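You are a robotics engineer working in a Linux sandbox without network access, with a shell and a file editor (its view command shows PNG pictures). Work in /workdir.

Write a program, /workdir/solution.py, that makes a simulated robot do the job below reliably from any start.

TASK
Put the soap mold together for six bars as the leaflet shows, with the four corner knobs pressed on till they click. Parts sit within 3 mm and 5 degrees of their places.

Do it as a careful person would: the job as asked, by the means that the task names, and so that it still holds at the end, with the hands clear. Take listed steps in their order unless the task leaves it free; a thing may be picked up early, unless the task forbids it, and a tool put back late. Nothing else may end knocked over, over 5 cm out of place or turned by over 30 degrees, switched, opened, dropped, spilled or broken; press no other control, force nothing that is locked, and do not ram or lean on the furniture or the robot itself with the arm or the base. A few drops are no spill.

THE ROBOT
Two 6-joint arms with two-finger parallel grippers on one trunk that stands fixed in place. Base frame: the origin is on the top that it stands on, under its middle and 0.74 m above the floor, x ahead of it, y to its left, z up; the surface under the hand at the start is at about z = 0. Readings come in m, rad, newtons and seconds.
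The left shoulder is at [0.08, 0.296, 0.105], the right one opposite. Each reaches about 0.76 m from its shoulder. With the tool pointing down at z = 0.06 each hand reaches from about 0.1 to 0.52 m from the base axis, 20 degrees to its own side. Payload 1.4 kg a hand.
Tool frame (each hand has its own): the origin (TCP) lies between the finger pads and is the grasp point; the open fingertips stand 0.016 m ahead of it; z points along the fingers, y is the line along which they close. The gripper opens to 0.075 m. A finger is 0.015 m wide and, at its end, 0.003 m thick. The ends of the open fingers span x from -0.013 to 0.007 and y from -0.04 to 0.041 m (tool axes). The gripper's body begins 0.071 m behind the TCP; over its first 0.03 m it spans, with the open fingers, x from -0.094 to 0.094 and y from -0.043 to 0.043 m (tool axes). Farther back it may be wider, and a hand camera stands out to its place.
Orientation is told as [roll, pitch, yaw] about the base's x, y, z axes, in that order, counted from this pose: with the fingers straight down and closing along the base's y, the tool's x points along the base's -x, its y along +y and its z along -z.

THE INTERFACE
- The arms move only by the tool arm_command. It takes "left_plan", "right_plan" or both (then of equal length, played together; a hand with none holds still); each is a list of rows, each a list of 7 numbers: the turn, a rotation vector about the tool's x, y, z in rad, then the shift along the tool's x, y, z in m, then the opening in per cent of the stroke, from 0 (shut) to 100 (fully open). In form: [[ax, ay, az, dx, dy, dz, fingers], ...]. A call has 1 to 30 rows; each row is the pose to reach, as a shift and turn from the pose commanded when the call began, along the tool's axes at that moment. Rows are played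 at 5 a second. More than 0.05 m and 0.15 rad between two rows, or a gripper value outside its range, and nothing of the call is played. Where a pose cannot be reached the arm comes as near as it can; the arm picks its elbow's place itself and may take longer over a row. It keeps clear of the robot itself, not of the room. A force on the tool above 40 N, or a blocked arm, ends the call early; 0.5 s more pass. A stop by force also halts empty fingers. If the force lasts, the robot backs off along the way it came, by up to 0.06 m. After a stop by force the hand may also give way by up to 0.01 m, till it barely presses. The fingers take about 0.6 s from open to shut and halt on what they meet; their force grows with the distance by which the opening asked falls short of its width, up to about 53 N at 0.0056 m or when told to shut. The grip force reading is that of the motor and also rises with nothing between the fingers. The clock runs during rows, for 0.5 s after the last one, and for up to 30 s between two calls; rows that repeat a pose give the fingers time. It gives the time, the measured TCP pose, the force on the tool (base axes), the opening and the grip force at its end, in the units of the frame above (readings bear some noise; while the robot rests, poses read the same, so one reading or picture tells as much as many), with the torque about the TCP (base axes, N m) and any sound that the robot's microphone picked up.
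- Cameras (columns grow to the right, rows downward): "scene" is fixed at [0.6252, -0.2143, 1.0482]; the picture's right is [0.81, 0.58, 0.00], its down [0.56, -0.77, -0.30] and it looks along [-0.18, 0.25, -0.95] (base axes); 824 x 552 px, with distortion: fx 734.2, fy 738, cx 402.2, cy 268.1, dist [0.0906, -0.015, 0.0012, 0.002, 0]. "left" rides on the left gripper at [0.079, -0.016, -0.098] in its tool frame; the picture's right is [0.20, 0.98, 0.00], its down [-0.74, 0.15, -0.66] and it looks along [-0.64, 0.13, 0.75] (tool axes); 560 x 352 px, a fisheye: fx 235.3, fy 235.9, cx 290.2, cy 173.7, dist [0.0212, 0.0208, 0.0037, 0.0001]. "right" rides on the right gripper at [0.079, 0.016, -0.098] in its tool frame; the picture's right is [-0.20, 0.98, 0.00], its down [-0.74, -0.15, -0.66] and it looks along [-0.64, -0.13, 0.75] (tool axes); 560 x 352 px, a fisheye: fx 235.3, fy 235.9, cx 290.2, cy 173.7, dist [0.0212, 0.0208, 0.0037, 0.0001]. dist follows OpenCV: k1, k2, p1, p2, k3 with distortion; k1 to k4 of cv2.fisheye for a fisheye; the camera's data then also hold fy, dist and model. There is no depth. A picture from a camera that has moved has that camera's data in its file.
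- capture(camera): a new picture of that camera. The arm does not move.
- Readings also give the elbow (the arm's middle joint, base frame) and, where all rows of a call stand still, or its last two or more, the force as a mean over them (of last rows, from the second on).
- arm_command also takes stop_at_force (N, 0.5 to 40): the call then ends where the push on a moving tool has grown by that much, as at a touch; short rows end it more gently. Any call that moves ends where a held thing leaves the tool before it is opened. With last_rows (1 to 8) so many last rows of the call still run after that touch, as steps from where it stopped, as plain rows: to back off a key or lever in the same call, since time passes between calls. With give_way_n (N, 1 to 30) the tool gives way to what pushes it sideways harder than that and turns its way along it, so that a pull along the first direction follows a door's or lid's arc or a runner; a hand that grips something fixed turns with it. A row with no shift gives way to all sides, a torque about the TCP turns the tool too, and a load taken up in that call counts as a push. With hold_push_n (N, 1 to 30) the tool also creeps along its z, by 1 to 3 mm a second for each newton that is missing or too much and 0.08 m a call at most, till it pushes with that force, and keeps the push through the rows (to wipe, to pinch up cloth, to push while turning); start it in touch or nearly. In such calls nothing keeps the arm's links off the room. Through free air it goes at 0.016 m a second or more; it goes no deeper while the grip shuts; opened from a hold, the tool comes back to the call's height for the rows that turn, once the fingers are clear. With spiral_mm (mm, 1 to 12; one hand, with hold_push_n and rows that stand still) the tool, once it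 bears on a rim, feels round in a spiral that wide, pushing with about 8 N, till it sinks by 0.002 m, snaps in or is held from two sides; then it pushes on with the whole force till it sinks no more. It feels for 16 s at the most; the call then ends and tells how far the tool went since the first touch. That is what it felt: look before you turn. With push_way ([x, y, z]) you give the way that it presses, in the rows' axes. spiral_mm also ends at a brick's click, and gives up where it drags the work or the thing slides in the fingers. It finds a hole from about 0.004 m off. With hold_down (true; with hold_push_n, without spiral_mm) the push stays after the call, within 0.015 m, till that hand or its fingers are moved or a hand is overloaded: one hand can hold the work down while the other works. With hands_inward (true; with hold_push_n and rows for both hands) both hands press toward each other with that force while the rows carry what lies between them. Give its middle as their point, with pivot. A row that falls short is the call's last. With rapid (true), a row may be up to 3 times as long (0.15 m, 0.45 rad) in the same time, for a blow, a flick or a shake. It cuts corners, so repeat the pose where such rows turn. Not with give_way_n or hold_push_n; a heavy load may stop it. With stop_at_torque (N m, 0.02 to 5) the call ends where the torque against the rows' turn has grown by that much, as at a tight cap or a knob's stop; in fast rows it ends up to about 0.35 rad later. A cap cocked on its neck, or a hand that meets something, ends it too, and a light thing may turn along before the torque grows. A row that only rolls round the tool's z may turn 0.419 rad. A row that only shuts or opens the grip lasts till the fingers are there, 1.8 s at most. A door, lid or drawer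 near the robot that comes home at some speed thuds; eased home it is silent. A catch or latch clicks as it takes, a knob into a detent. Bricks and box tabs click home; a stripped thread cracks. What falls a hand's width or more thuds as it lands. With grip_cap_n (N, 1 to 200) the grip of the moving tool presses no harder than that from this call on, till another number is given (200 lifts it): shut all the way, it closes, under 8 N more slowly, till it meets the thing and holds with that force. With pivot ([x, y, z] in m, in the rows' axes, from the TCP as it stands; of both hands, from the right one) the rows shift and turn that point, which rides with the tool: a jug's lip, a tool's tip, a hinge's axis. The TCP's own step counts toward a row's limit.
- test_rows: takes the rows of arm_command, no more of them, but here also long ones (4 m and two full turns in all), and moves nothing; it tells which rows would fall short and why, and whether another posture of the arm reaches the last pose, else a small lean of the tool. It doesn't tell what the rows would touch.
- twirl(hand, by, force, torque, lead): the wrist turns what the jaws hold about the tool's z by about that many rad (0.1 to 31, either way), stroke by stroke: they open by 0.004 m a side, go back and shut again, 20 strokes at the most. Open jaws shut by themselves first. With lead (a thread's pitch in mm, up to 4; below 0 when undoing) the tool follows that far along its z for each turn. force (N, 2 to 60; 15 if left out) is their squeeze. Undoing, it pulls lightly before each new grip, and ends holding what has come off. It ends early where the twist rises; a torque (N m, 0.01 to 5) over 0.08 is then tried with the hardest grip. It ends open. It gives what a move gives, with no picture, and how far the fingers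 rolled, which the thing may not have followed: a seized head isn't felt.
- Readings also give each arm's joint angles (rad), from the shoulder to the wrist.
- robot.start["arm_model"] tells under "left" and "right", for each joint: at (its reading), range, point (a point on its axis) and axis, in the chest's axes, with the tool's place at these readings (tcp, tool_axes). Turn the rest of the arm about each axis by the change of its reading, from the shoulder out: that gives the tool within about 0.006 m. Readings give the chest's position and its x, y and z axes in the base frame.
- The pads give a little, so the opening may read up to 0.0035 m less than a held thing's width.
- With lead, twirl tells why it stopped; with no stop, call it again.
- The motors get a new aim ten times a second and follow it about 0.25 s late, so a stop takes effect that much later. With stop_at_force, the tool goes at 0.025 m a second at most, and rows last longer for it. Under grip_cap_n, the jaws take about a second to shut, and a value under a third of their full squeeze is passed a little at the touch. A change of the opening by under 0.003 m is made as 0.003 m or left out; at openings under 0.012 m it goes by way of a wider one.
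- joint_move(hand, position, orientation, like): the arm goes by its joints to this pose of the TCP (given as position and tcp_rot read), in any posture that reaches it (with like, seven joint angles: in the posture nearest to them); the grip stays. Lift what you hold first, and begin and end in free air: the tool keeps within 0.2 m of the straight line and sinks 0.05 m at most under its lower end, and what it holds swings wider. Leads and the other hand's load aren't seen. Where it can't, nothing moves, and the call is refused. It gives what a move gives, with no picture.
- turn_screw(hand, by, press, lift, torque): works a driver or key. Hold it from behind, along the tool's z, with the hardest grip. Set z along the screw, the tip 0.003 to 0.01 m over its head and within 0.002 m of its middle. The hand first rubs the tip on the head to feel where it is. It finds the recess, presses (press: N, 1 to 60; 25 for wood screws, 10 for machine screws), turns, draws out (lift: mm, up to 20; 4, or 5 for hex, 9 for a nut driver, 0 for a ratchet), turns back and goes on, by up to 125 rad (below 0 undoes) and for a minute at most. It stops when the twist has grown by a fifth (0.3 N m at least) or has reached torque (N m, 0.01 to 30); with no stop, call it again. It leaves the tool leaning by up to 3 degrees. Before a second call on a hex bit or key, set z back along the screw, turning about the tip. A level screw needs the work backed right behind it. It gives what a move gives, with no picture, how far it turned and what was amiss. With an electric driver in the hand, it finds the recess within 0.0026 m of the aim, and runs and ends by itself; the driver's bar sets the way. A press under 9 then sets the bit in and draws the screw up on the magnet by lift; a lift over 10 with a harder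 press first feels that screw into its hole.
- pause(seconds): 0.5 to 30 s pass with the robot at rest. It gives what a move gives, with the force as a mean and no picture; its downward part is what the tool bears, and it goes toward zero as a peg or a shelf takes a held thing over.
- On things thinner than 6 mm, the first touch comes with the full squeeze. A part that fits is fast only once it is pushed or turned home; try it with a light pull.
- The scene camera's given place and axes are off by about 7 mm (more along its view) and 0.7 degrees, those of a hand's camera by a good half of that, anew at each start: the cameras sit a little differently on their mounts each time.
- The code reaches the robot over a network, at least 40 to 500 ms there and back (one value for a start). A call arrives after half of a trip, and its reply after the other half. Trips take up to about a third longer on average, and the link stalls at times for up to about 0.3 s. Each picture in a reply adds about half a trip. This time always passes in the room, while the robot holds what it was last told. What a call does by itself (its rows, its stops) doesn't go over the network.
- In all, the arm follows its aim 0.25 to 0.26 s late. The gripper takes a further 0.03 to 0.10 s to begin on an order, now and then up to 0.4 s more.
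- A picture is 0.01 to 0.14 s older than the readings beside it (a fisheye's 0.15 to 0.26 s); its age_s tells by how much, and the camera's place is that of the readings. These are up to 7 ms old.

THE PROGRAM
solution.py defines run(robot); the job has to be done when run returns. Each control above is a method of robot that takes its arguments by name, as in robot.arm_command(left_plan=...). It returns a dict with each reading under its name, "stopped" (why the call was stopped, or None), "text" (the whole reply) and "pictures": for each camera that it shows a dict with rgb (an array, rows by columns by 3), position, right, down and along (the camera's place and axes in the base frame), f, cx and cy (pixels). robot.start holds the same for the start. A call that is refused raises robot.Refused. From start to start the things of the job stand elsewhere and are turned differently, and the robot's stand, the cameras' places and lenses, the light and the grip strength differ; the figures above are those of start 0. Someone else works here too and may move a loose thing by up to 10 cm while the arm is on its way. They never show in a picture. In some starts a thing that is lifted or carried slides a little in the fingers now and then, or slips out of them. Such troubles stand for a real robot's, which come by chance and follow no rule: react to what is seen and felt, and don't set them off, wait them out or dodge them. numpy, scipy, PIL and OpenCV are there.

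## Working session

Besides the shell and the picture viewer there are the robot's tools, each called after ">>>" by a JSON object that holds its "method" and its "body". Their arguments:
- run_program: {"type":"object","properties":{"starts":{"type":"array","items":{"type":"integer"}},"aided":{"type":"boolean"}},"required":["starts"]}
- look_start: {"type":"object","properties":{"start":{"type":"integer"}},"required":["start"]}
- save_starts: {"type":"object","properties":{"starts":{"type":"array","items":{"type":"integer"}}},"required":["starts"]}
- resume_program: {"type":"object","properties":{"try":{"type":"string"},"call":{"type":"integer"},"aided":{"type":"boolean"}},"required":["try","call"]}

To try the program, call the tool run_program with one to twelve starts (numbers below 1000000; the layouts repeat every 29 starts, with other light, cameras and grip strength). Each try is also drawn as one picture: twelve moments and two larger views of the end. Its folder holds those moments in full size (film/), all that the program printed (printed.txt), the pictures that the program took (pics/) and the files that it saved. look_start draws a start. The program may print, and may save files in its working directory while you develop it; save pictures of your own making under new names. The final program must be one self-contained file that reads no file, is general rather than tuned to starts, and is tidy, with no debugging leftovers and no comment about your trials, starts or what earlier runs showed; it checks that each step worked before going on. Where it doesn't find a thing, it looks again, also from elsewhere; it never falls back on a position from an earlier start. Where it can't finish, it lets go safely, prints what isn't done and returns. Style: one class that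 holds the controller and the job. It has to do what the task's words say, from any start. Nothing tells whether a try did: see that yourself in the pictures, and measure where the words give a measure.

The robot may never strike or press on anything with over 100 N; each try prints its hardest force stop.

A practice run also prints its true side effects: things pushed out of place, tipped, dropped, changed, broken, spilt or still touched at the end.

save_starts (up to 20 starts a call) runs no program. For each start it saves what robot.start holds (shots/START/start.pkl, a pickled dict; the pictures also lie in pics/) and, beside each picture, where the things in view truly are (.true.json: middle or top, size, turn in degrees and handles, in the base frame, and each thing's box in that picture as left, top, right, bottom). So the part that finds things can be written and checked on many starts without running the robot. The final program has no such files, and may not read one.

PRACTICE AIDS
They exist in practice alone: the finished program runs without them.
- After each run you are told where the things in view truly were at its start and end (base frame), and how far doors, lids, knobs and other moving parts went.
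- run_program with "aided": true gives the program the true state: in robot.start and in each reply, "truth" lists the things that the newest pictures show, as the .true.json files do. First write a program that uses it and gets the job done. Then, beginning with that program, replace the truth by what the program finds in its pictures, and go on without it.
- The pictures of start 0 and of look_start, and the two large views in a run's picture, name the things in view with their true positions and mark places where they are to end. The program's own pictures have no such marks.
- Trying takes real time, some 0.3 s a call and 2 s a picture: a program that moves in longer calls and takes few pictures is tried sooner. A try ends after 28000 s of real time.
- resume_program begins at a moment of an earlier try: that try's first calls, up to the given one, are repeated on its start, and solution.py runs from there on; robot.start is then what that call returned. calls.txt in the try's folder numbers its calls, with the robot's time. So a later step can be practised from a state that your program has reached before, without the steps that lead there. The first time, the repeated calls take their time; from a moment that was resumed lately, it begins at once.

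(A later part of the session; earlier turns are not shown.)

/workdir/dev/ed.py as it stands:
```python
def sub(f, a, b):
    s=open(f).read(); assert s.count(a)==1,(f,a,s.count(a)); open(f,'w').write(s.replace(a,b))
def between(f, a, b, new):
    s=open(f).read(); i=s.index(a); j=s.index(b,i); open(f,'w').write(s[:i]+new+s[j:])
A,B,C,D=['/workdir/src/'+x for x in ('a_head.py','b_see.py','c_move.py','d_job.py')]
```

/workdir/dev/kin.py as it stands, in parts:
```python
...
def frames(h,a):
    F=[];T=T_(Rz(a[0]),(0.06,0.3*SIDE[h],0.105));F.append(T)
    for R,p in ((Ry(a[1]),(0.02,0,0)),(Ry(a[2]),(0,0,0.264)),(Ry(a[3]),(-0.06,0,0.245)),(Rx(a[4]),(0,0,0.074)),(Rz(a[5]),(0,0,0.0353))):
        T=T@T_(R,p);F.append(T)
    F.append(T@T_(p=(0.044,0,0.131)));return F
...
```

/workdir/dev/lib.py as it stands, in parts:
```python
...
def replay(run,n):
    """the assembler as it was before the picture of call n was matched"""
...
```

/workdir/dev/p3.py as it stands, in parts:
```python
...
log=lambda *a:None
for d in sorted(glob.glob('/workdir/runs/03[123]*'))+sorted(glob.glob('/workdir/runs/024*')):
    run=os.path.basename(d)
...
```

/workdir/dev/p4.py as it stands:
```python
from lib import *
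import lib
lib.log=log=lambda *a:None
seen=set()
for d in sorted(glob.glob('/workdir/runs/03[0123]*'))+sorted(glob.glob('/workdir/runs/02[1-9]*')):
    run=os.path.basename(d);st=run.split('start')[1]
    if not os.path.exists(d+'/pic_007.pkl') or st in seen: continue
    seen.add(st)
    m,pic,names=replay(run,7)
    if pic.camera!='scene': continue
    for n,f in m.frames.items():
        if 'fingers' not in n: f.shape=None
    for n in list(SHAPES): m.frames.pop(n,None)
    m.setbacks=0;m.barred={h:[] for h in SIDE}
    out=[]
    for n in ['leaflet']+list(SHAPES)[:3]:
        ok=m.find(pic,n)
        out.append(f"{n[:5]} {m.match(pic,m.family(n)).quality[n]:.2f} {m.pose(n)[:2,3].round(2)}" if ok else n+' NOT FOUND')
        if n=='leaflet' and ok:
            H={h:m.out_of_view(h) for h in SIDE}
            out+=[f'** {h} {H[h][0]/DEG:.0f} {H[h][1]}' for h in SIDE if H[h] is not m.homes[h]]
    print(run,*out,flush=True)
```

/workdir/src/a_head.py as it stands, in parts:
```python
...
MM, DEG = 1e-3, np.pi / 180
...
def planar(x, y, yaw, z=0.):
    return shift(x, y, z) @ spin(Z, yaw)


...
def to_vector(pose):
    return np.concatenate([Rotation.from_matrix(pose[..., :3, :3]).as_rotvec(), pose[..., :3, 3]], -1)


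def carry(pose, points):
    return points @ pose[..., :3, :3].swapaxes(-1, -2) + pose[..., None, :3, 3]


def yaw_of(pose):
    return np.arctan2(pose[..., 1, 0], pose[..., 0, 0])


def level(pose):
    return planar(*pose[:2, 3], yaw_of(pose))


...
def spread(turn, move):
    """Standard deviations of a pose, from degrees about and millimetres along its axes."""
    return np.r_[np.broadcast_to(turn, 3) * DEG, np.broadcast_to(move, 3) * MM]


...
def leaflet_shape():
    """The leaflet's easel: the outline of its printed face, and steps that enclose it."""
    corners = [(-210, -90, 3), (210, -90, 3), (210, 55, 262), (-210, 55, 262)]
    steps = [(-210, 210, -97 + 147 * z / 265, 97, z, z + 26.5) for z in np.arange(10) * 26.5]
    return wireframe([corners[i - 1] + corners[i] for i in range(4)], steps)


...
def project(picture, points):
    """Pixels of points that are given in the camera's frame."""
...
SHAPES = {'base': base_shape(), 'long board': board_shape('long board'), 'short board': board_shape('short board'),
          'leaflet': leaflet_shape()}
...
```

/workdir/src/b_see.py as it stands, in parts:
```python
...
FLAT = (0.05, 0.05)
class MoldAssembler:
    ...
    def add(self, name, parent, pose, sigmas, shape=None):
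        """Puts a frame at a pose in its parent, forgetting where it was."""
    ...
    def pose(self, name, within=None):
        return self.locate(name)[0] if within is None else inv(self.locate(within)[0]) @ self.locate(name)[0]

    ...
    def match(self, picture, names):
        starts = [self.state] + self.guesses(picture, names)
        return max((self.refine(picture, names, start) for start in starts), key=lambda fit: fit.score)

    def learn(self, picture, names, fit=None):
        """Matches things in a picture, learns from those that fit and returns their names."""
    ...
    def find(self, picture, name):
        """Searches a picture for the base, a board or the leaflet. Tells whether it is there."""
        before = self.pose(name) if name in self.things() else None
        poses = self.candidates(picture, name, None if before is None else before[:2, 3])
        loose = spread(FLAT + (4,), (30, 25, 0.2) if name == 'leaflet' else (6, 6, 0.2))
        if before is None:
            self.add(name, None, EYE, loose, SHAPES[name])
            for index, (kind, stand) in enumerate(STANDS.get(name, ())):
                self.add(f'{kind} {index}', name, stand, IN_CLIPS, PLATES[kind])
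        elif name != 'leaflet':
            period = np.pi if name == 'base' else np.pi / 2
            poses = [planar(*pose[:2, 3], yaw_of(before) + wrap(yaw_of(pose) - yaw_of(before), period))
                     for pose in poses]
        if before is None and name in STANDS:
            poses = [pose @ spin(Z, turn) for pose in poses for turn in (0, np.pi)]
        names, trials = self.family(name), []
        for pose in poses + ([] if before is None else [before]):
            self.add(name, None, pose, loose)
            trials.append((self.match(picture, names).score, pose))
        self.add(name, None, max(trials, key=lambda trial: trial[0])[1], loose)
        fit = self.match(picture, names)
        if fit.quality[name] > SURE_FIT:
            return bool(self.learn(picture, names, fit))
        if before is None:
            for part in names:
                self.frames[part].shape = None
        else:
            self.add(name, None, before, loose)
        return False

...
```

```bash
cd /workdir/dev; export OMP_NUM_THREADS=1 OPENBLAS_NUM_THREADS=1
cat > p5.py <<'EOF'
from lib import *
import lib
lib.log=log=lambda *a:None
seen=set();R=[]
for d in sorted(glob.glob('/workdir/runs/03[123]*')):
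    run=os.path.basename(d);st=run.split('start')[1]
    if not os.path.exists(d+'/pic_007.pkl') or st in seen: continue
    m,pic,names=replay(run,7)
    if pic.camera!='scene': continue
    for n,f in m.frames.items():
        if 'fingers' not in n: f.shape=None
    for n in list(SHAPES): m.frames.pop(n,None)
    if not all([m.find(pic,n) for n in list(SHAPES)[:3]]): continue
    cam=m.pose('scene');S,C=m.state.copy(),m.cov.copy()
    if not m.find(pic,'leaflet'): continue
    P=m.pose('leaflet');moved=to_vector(inv(cam)@m.pose('scene'))/spread(1,1);q0=m.match(pic,['leaflet']).quality['leaflet']
    n=len(S);m.state[:n]=S;m.cov[:n,:n]=C
    m.add('leaflet',None,level(P),spread((3,1,3),(20,20,10)))
    m.learn(pic,['leaflet']);q=m.match(pic,['leaflet']).quality['leaflet']
    P=m.pose('leaflet');v=to_vector(inv(level(P))@P)/spread(1,1);R.append(v)
    print(run,cam[:3,3].round(2),'cam moved',moved.round(1),round(q0,2),'free',v[[0,1,5]].round(1),round(q,2),flush=True)
print(np.median(R,0))
EOF
timeout 560 python3 p5.py
```

```text
031_start290 [ 0.73 -0.21  1.02] cam moved [ 0.3  0.2 -0.1 -2.3  4.7  0.6] 0.93 free [-1.6 -0.4 10.4] 0.98
031_start292 [0.08 0.31 1.09] cam moved [-0.2  0.1  0.  -0.7 -2.4  0.7] 0.91 free [-2.  -0.   8.4] 0.98
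031_start293 [ 0.31 -0.34  1.04] cam moved [-0.1 -0.   0.   0.3 -1.   0.5] 0.95 free [-1.2  0.2  9. ] 0.99
031_start295 [ 0.62 -0.2   1.03] cam moved [ 0.3  0.1 -0.1 -1.6  4.8  0.8] 0.92 free [-2.1 -0.1  8.3] 0.98
031_start299 [ 0.58 -0.52  1.34] cam moved [-0.  -0.  -0.1  0.4 -1.9  2.4] 0.8 free [-2.3 -0.1 12. ] 0.98
031_start301 [ 0.42 -0.31  1.04] cam moved [ 0.3  0.  -0.  -0.6  5.1  0.5] 0.84 free [-2.3  0.2  9.4] 0.97
031_start302 [ 0.64 -0.32  1.06] cam moved [ 0.3  0.1 -0.  -1.   4.4  0.6] 0.92 free [-1.1 -0.1 -5.8] 0.98
031_start303 [ 0.43 -0.18  1.08] cam moved [-0.   0.   0.  -0.1 -0.4  0.1] 0.92 free [-0.4  0.1  6.6] 1.0
031_start304 [ 0.54 -0.16  1.07] cam moved [ 0.4  0.3 -0.1 -4.5  5.6  1.9] 0.95 free [-2.   0.3 10.1] 0.98
031_start306 [ 0.51 -0.2   1.08] cam moved [ 0.4  0.1  0.  -1.6  6.6  0.9] 0.9 free [-2.2  0.1  7.8] 0.98
032_start322 [ 0.42 -0.21  1.08] cam moved [-0.  -0.  -0.   0.  -0.6  0.2] 0.96 free [-0.6  0.1  6.3] 0.99
032_start326 [ 0.48 -0.34  1.06] cam moved [-0.1  0.   0.  -0.2 -1.5  0.5] 0.95 free [-0.5  0.   3.4] 0.97
032_start331 [ 0.34 -0.31  1.06] cam moved [-0.   0.   0.  -0.2 -0.9  0.5] 0.95 free [-0.6  0.1  7.2] 1.0
032_start332 [ 0.5  -0.2   1.09] cam moved [-0.1 -0.   0.   0.3 -1.4  0.3] 0.96 free [-0.5 -0.1  7. ] 0.99
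032_start336 [ 0.37 -0.21  1.05] cam moved [-0.1 -0.  -0.   0.3 -1.4  0.3] 0.97 free [-0.8 -0.1  8. ] 1.0
032_start337 [-0.08 -0.62  1.14] cam moved [-0.3 -0.1  0.2  2.  -5.6  0. ] 0.92 free [-0.3 -0.3  8.5] 0.98
032_start338 [ 0.53 -0.34  1.41] cam moved [ 0.1 -0.   0.1  0.5  1.5  3.4] 0.76 free [-2.2  0.1 12. ] 0.98
032_start340 [ 0.47 -0.24  1.12] cam moved [ 0.   0.   0.  -0.3  0.6  0.2] 0.76 free [  4.3   1.5 -14.4] 0.79
032_start341 [-0.16 -0.29  0.88] cam moved [ 0.1 -0.  -0.   0.1  1.8 -0.1] 0.94 free [-1.2 -0.6 13.3] 0.98
032_start342 [ 0.48 -0.2   1.06] cam moved [ 0.1 -0.   0.   0.3  0.8  0.3] 0.94 free [-1.   0.   6.3] 0.99
032_start343 [ 0.45 -0.3   1.09] cam moved [-0.  -0.   0.   0.1 -0.3  0.3] 0.92 free [-0.8  0.   2.2] 0.94
032_start344 [ 0.06 -0.08  1.06] cam moved [ 0.4  0.1 -0.1 -1.4  6.5  1.5] 0.94 free [-1.9 -0.5 11.2] 0.98
033_start350 [ 0.1  -0.14  1.06] cam moved [ 0.3  0.1 -0.2 -1.7  5.2  0.6] 0.93 free [-1.6 -0.4 10.8] 0.99
033_start351 [ 0.36 -0.32  1.06] cam moved [-0.  -0.   0.   0.1 -0.3  0.2] 0.93 free [-0.8  0.   6.1] 0.99
033_start353 [ 0.45 -0.17  1.06] cam moved [-0.1  0.  -0.  -0.3 -1.   0.2] 0.95 free [-0.4  0.1  2.1] 0.96
033_start360 [ 0.19 -0.21  1.05] cam moved [-0.1 -0.1  0.1  1.3 -1.4  0.7] 0.75 free [-1.5  0.4 10.2] 0.98
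033_start361 [-0.2  -0.32  1.21] cam moved [ 0.2 -0.   0.1  0.3  3.2  0. ] 0.66 free [-1.4  0.5 18.1] 0.95
033_start362 [ 0.42 -0.21  1.07] cam moved [-0.2 -0.  -0.   0.3 -2.7  0.4] 0.95 free [-0.7  0.   5.3] 0.98
033_start365 [ 0.27 -0.34  1.02] cam moved [-0.1 -0.   0.1  0.3 -1.5  0.9] 0.9 free [-2.5  0.5  9.4] 0.98
033_start370 [-0.06  0.05  1.44] cam moved [-0.   0.1 -0.1 -1.7 -0.   2.8] 0.83 free [-2.1  0.2 11.7] 0.98
033_start373 [ 0.11 -0.08  1.09] cam moved [ 0.3  0.1 -0.1 -0.9  4.7  0.8] 0.95 free [-1.6 -0.4 11.2] 0.98
033_start374 [ 0.72 -0.23  1.05] cam moved [ 0.3  0.2 -0.1 -2.4  5.2  0.8] 0.93 free [-1.8 -0.3 10.2] 0.98
033_start376 [ 0.64 -0.19  1.1 ] cam moved [ 0.4  0.3 -0.2 -4.4  6.7  1.2] 0.93 free [-2.  -0.1  8.5] 0.99
[-1.382  0.013  0.     0.     0.     8.476]
```

```bash
cd /workdir/dev; export OMP_NUM_THREADS=1 OPENBLAS_NUM_THREADS=1
cat > p6.py <<'EOF'
from lib import *
import lib
from scipy.optimize import least_squares
lib.log=log=lambda *a:None
data=[]
for d in sorted(glob.glob('/workdir/runs/03[123]*')):
    run=os.path.basename(d)
    if not os.path.exists(d+'/pic_007.pkl'): continue
    m,pic,names=replay(run,7)
    if pic.camera!='scene': continue
    for n,f in m.frames.items():
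        if 'fingers' not in n: f.shape=None
    for n in list(SHAPES): m.frames.pop(n,None)
    if not all([m.find(pic,n) for n in list(SHAPES)[:3]]): continue
    S,C=m.state.copy(),m.cov.copy();cam=m.pose('scene')
    if not m.find(pic,'leaflet'): continue
    P=m.pose('leaflet');n=len(S);m.state[:n]=S;m.cov[:n,:n]=C
    m.add('leaflet',None,level(P),spread((3,1,3),(20,20,10)))
    m.learn(pic,['leaflet'])
    if m.match(pic,['leaflet']).quality['leaflet']<0.95: continue
    corners=np.array([(-210, -90, 3), (210, -90, 3), (210, 55, 262), (-210, 55, 262)])*MM
    px=project(pic,carry(m.pose('leaflet',pic.camera),corners))
    P=m.pose('leaflet');pic.rgb=pic.smooth=pic.gaps=None;pic.odds={}
    data.append((pic,cam,px,[*P[:2,3],yaw_of(P)]))
def res(p):
    w,z0,y1,z1=p[:4];c=np.array([(-w,-90,z0),(w,-90,z0),(w,y1,z1),(-w,y1,z1)])*MM
    return np.concatenate([(project(pic,carry(inv(cam)@planar(*p[4+3*k:7+3*k]),c))-px).ravel() for k,(pic,cam,px,_) in enumerate(data)])
p0=np.r_[210,3,55,262,np.ravel([d[3] for d in data])]
r=least_squares(res,p0,loss='soft_l1');print(len(data),r.x[:4],res(r.x).std())
r=least_squares(lambda q:res(np.r_[q[0],3,q[1:]]),np.delete(p0,1),loss='soft_l1');print(r.x[:3],r.fun.std())
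EOF
timeout 560 python3 p6.py
```

```text
30 [212.502  -1.136  62.7   258.547] 0.7191535211817252
[211.694  62.14  261.652] 0.7194984863637283
```

```bash
cd /workdir/dev; export OMP_NUM_THREADS=1 OPENBLAS_NUM_THREADS=1
python3 - <<'EOF'
from ed import *
sub(A,"corners = [(-210, -90, 3), (210, -90, 3), (210, 55, 262), (-210, 55, 262)]","corners = [(-212, -90, 3), (212, -90, 3), (212, 62, 262), (-212, 62, 262)]")
sub(A,"steps = [(-210, 210,","steps = [(-212, 212,")
sub(B,"loose = spread(FLAT + (4,), (30, 25, 0.2) if name == 'leaflet' else (6, 6, 0.2))","loose = spread((1, 0.3, 4), (30, 25, 3)) if name == 'leaflet' else spread(FLAT + (4,), (6, 6, 0.2))")
EOF
sed -i 's/^for d in sorted(glob.glob(.\/workdir\/runs\/03\[0123\]\*.))+sorted(glob.glob(.\/workdir\/runs\/02\[1-9\]\*.)):/for d in sorted(glob.glob("\/workdir\/runs\/"+sys.argv[1]+"*")):/' p4.py
timeout 560 python3 p4.py '03[0-3]' > /tmp/p4a.txt 2>&1 &
timeout 560 python3 p4.py '02[1-9]' > /tmp/p4b.txt 2>&1; wait; cat /tmp/p4[ab].txt | wc -l; cat /tmp/p4[ab].txt | grep -E "NOT|\*\*|Error| 0\.6[0-9] |leafl 0.[0-8]"; echo; head -12 /tmp/p4a.txt
```

```text
72
030_start201 leafl 0.98 [0.53 0.33] ** right -60 -0.3 base 0.86 [0.51 0.  ] long  0.77 [0.78 0.09] short 0.75 [0.23 0.08]
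031_start292 leafl 0.98 [0.64 0.24] ** left 90 -0.3 base 0.86 [0.32 0.21] long  0.87 [ 0.41 -0.1 ] short 0.83 [0.4  0.48]
032_start337 leafl 0.99 [0.59 0.34] ** right -90 -0.3 base 0.77 [0.51 0.03] long  0.78 [0.79 0.09] short 0.80 [0.23 0.09]
032_start341 leafl 0.99 [0.63 0.22] base 0.78 [0.33 0.22] long  0.67 [ 0.4  -0.11] short 0.78 [0.39 0.48]
033_start361 leafl 0.95 [0.51 0.34] ** right -30 -0.3 base 0.71 [0.49 0.01] long  0.89 [0.76 0.09] short 0.71 [0.23 0.09]
033_start365 leafl 0.99 [0.52 0.32] ** right -30 -0.3 base 0.80 [0.51 0.05] long  0.84 [0.76 0.08] short 0.79 [0.24 0.07]
033_start366 leafl 0.82 [0.58 0.35] ** right -90 -0.3 base NOT FOUND long  0.71 [0.81 0.1 ] short board NOT FOUND
021_start25 leafl 0.98 [0.64 0.23] ** left 90 -0.3 base 0.87 [0.42 0.21] long  0.81 [ 0.4  -0.09] short 0.83 [0.4  0.47]
022_start2 leafl 1.00 [0.63 0.23] ** left 90 -0.3 base 0.88 [0.31 0.21] long  0.83 [ 0.4 -0.1] short 0.82 [0.39 0.48]
024_start122 leafl 0.98 [0.46 0.33] ** right -90 -0.3 base NOT FOUND long  0.78 [0.79 0.08] short 0.75 [0.23 0.09]
024_start126 leafl 0.68 [0.4  0.43] base 0.76 [ 0.52 -0.  ] long  0.82 [0.79 0.09] short 0.73 [0.24 0.1 ]

030_start200 leafl 0.99 [0.52 0.35] base 0.85 [0.5  0.08] long  0.87 [0.78 0.11] short 0.83 [0.22 0.09]
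030_start201 leafl 0.98 [0.53 0.33] ** right -60 -0.3 base 0.86 [0.51 0.  ] long  0.77 [0.78 0.09] short 0.75 [0.23 0.08]
030_start202 leafl 0.99 [0.5  0.35] base 0.85 [0.52 0.03] long  0.80 [0.78 0.1 ] short 0.78 [0.23 0.11]
030_start203 leafl 0.98 [0.48 0.33] base 0.80 [ 0.53 -0.02] long  0.74 [0.77 0.09] short 0.77 [0.22 0.08]
030_start204 leafl 0.98 [0.47 0.33] base 0.87 [0.51 0.08] long  0.81 [0.77 0.08] short 0.77 [0.22 0.09]
030_start205 leafl 0.99 [0.63 0.23] base 0.78 [0.31 0.21] long  0.86 [ 0.4 -0.1] short 0.84 [0.39 0.48]
030_start206 leafl 0.98 [0.52 0.35] base 0.79 [0.48 0.04] long  0.85 [0.77 0.09] short 0.81 [0.22 0.1 ]
030_start207 leafl 0.97 [0.46 0.34] base 0.84 [0.54 0.02] long  0.75 [0.78 0.1 ] short 0.78 [0.23 0.1 ]
030_start208 leafl 0.99 [0.45 0.36] base 0.86 [0.5  0.06] long  0.87 [0.76 0.1 ] short 0.81 [0.2  0.09]
030_start209 leafl 0.99 [0.45 0.35] base 0.87 [0.51 0.04] long  0.85 [0.78 0.09] short 0.87 [0.22 0.1 ]
030_start210 leafl 1.00 [0.49 0.35] base 0.87 [0.5  0.02] long  0.80 [0.78 0.11] short 0.79 [0.21 0.09]
030_start211 leafl 0.97 [0.52 0.38] base 0.78 [0.5  0.11] long  0.84 [0.77 0.12] short 0.82 [0.22 0.12]
```

```bash
cd /workdir && ls && wc -l src/* && cat dev/build.sh && cat dev/hook.py && cat dev/p4.py
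```

```text
__pycache__
dev
pics
runs
shots
solution.py
src
start0
   579 src/a_head.py
   481 src/b_see.py
   362 src/c_move.py
   775 src/d_job.py
     4 src/e_tail.py
  2201 total
#!/bin/bash
cd /workdir
if [ "$1" = final ]; then cat src/[a-e]_*.py | grep -v -E '^ *(if .*: )?log\(|self\.mishap_hook\(\)' > solution.py; else cat src/[a-e]_*.py dev/hook.py $1 > solution.py; fi
python3 -m py_compile solution.py && wc -l solution.py


# ======== development hooks ========
import time as _time, traceback as _tb, pickle as _pk
np.set_printoptions(precision=3, suppress=True, linewidth=170)
cv2.setNumThreads(1)
_LOG = open('log.txt', 'w')
TRUTH = open('truth.txt', 'w')
TRACE = open('trace.txt', 'w')
def log(*a):
    print(*a, file=_LOG, flush=True)
def _overlay(m, pic, names, s=2):
    im = cv2.resize(np.uint8(pic.rgb[:, :, ::-1]), None, fx=s, fy=s, interpolation=cv2.INTER_CUBIC)
    for k, n in enumerate(names):
        p, st = m.outline(pic, n)
        if len(p):
            for u in m.imaged(pic, n, p, st).pixels:
                cv2.circle(im, (int((u[0] + .5) * s), int((u[1] + .5) * s)), 1,
                           [(0, 0, 255), (255, 0, 0), (0, 255, 255), (255, 0, 255)][k % 4], -1)
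    return im
class _Rob:
    def __init__(s, r):
        s.r, s.start, s.Refused, s.n, s.truth = r, r.start, r.Refused, 0, r.start.get('truth')
    def __getattr__(s, k):
        f = getattr(s.r, k)
        def g(**kw):
            rep = f(**kw)
            s.n += 1
            if 'truth' in rep and k == 'capture':
                s.truth = rep['truth']
                T = s.truth['things'] if isinstance(s.truth, dict) else s.truth
                print(s.n, kw['camera'], ' | '.join(f"{t['name']} {t.get('centre')} {t.get('yaw')} {t.get('tilt')}" for t in T), file=TRUTH, flush=True)
            if k == 'arm_command' and TRACE: print(s.n, round(rep['clock'], 1), *[x for h in SIDE if h + '_plan' in kw for x in (h, rep[h + '_position'], rep[h + '_tcp_rot'], rep[h + '_force'], rep[h + '_finger_gap'])], file=TRACE, flush=True)
            extra = [l for l in rep.get('text', '').split('\n') if any(w in l.lower() for w in ('sound', 'heard', 'click', 'thud', 'microph', 'short', 'slip'))]
            if extra or rep.get('stopped'): log(f'   #{s.n} {k}', rep.get('stopped'), extra)
            return rep
        return g
_Base = MoldAssembler
class MoldAssembler(_Base):
    count = 0
    def __init__(self, robot):
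        _Base.__init__(self, _Rob(robot))
    def snap(self, camera):
        pic = _Base.snap(self, camera)
        pic.n = self.robot.n
        return pic
    def dump(self, tag):
        d = {k: v for k, v in self.__dict__.items() if k not in ('robot', 'orderly', 'rnd', 'troubles')}
        d['orderly'] = None
        d['frames'] = {k: Data(slot=f.slot, parent=f.parent, rest=f.rest, shape=next((('P', a) for a, b in PLATES.items() if b is f.shape), None) or next((('S', a) for a, b in SHAPES.items() if b is f.shape), None) or (('K', 0) if f.shape is KNOB else None)) for k, f in self.frames.items()}
        _pk.dump(d, open(f'state_{tag}.pkl', 'wb'))
    def match(self, picture, names):
        if getattr(picture, 'dumped', 0) == 0 and DUMP:
            picture.dumped = 1
            self.dump(f'{picture.n:03d}')
            _pk.dump((picture.camera, picture.lens, names), open(f'pic_{picture.n:03d}.pkl', 'wb'))
        return _Base.match(self, picture, names)
    def learn(self, picture, names, fit=None):
        fit = fit or self.match(picture, names)
        good = _Base.learn(self, picture, names, fit)
        log(f'  #{picture.n} t={self.reading["clock"]:.0f} {picture.camera}:', ' '.join(f'{n.replace(" ", "_")}={fit.quality[n]:.2f}/{fit.counts[n]}' for n in names if fit.counts[n] > 7))
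        cv2.imwrite(f'o{picture.n:03d}.jpg', _overlay(self, picture, names))
        return good
    def mishap_hook(self):
        log(''.join(_tb.format_exc().split('\n')[-8:-2:3]))
        for c in ('scene', 'left', 'right'):
            if c == 'scene' or abs(self.joints[c] - self.homes[c]).max() > 0.1:
                p = self.snap(c)
                cv2.imwrite(f'm{p.n:03d}_{c}.jpg', _overlay(self, p, self.things()))
        self.mishaps = getattr(self, 'mishaps', 0) + 1
        if self.mishaps > MAX_MISHAPS: raise SystemError('too many mishaps')
    def look(self, hand, *needed, **kw):
        try:
            return _Base.look(self, hand, *needed, **kw)
        except RuntimeError:
            log('  look failed', needed)
            raise
def _traced(name):
    f = getattr(_Base, name)
    def g(self, *a, **k):
        t = _time.process_time()
        log(f'> {name} #{self.robot.n} t={self.reading["clock"]:.0f}', [x for x in a if isinstance(x, (str, int, float))])
        r = f(self, *a, **k)
        if name == 'survey':
            log('   at', ' | '.join(f'{n} {self.pose(n)[:2, 3]} {yaw_of(self.pose(n)) / DEG:.0f}' for n in list(SHAPES)[:3]), 'knobs', len(self.waiting('knob')))
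        return r
    setattr(MoldAssembler, name, g)
for _n in ('survey', 'tow_base', 'pull_board', 'fit_plate', 'insert', 'reach_for', 'fit_knob', 'push_board', 'put_on', 'hand_over', 'set_aside', 'find_plate', 'lay_down', 'withdraw', 'inspect'):
    if hasattr(_Base, _n): _traced(_n)
DUMP = True
MAX_MISHAPS = 9
def run(robot):
    m = MoldAssembler(robot)
    try:
        m.run()
    except Exception:
        log(_tb.format_exc())
        print(_tb.format_exc().split('\n')[-2])
        for c in ('scene', 'left', 'right'):
            p = m.snap(c)
            cv2.imwrite(f'fail_{c}.jpg', _overlay(m, p, m.things()))
    import resource; log('rss', resource.getrusage(0).ru_maxrss // 1024, 'calls', m.robot.n, 'clock', m.reading['clock'], 'cpu', _time.process_time())
def resumed(robot, run, n):
    """the assembler as it stood at picture call n of an earlier run"""
    m = MoldAssembler.__new__(MoldAssembler)
    m.__dict__.update(_pk.load(open(f'/workdir/runs/{run}/state_{n:03d}.pkl', 'rb')))
    for f in m.frames.values():
        f.shape = None if f.shape is None else {'P': PLATES, 'S': SHAPES, 'K': {0: KNOB}}[f.shape[0]][f.shape[1]]
    m.robot = _Rob(robot)
    m.robot.n = n
    return m
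def true_of(m, word):
    T = m.robot.truth['things'] if isinstance(m.robot.truth, dict) else m.robot.truth
    return [(t['name'], t.get('centre'), t.get('yaw'), t.get('tilt')) for t in T if word in t['name']]
from lib import *
import lib
lib.log=log=lambda *a:None
seen=set()
for d in sorted(glob.glob("/workdir/runs/"+sys.argv[1]+"*")):
    run=os.path.basename(d);st=run.split('start')[1]
    if not os.path.exists(d+'/pic_007.pkl') or st in seen: continue
    seen.add(st)
    m,pic,names=replay(run,7)
    if pic.camera!='scene': continue
    for n,f in m.frames.items():
        if 'fingers' not in n: f.shape=None
    for n in list(SHAPES): m.frames.pop(n,None)
    m.setbacks=0;m.barred={h:[] for h in SIDE}
    out=[]
    for n in ['leaflet']+list(SHAPES)[:3]:
        ok=m.find(pic,n)
        out.append(f"{n[:5]} {m.match(pic,m.family(n)).quality[n]:.2f} {m.pose(n)[:2,3].round(2)}" if ok else n+' NOT FOUND')
        if n=='leaflet' and ok:
            H={h:m.out_of_view(h) for h in SIDE}
            out+=[f'** {h} {H[h][0]/DEG:.0f} {H[h][1]}' for h in SIDE if H[h] is not m.homes[h]]
    print(run,*out,flush=True)
```

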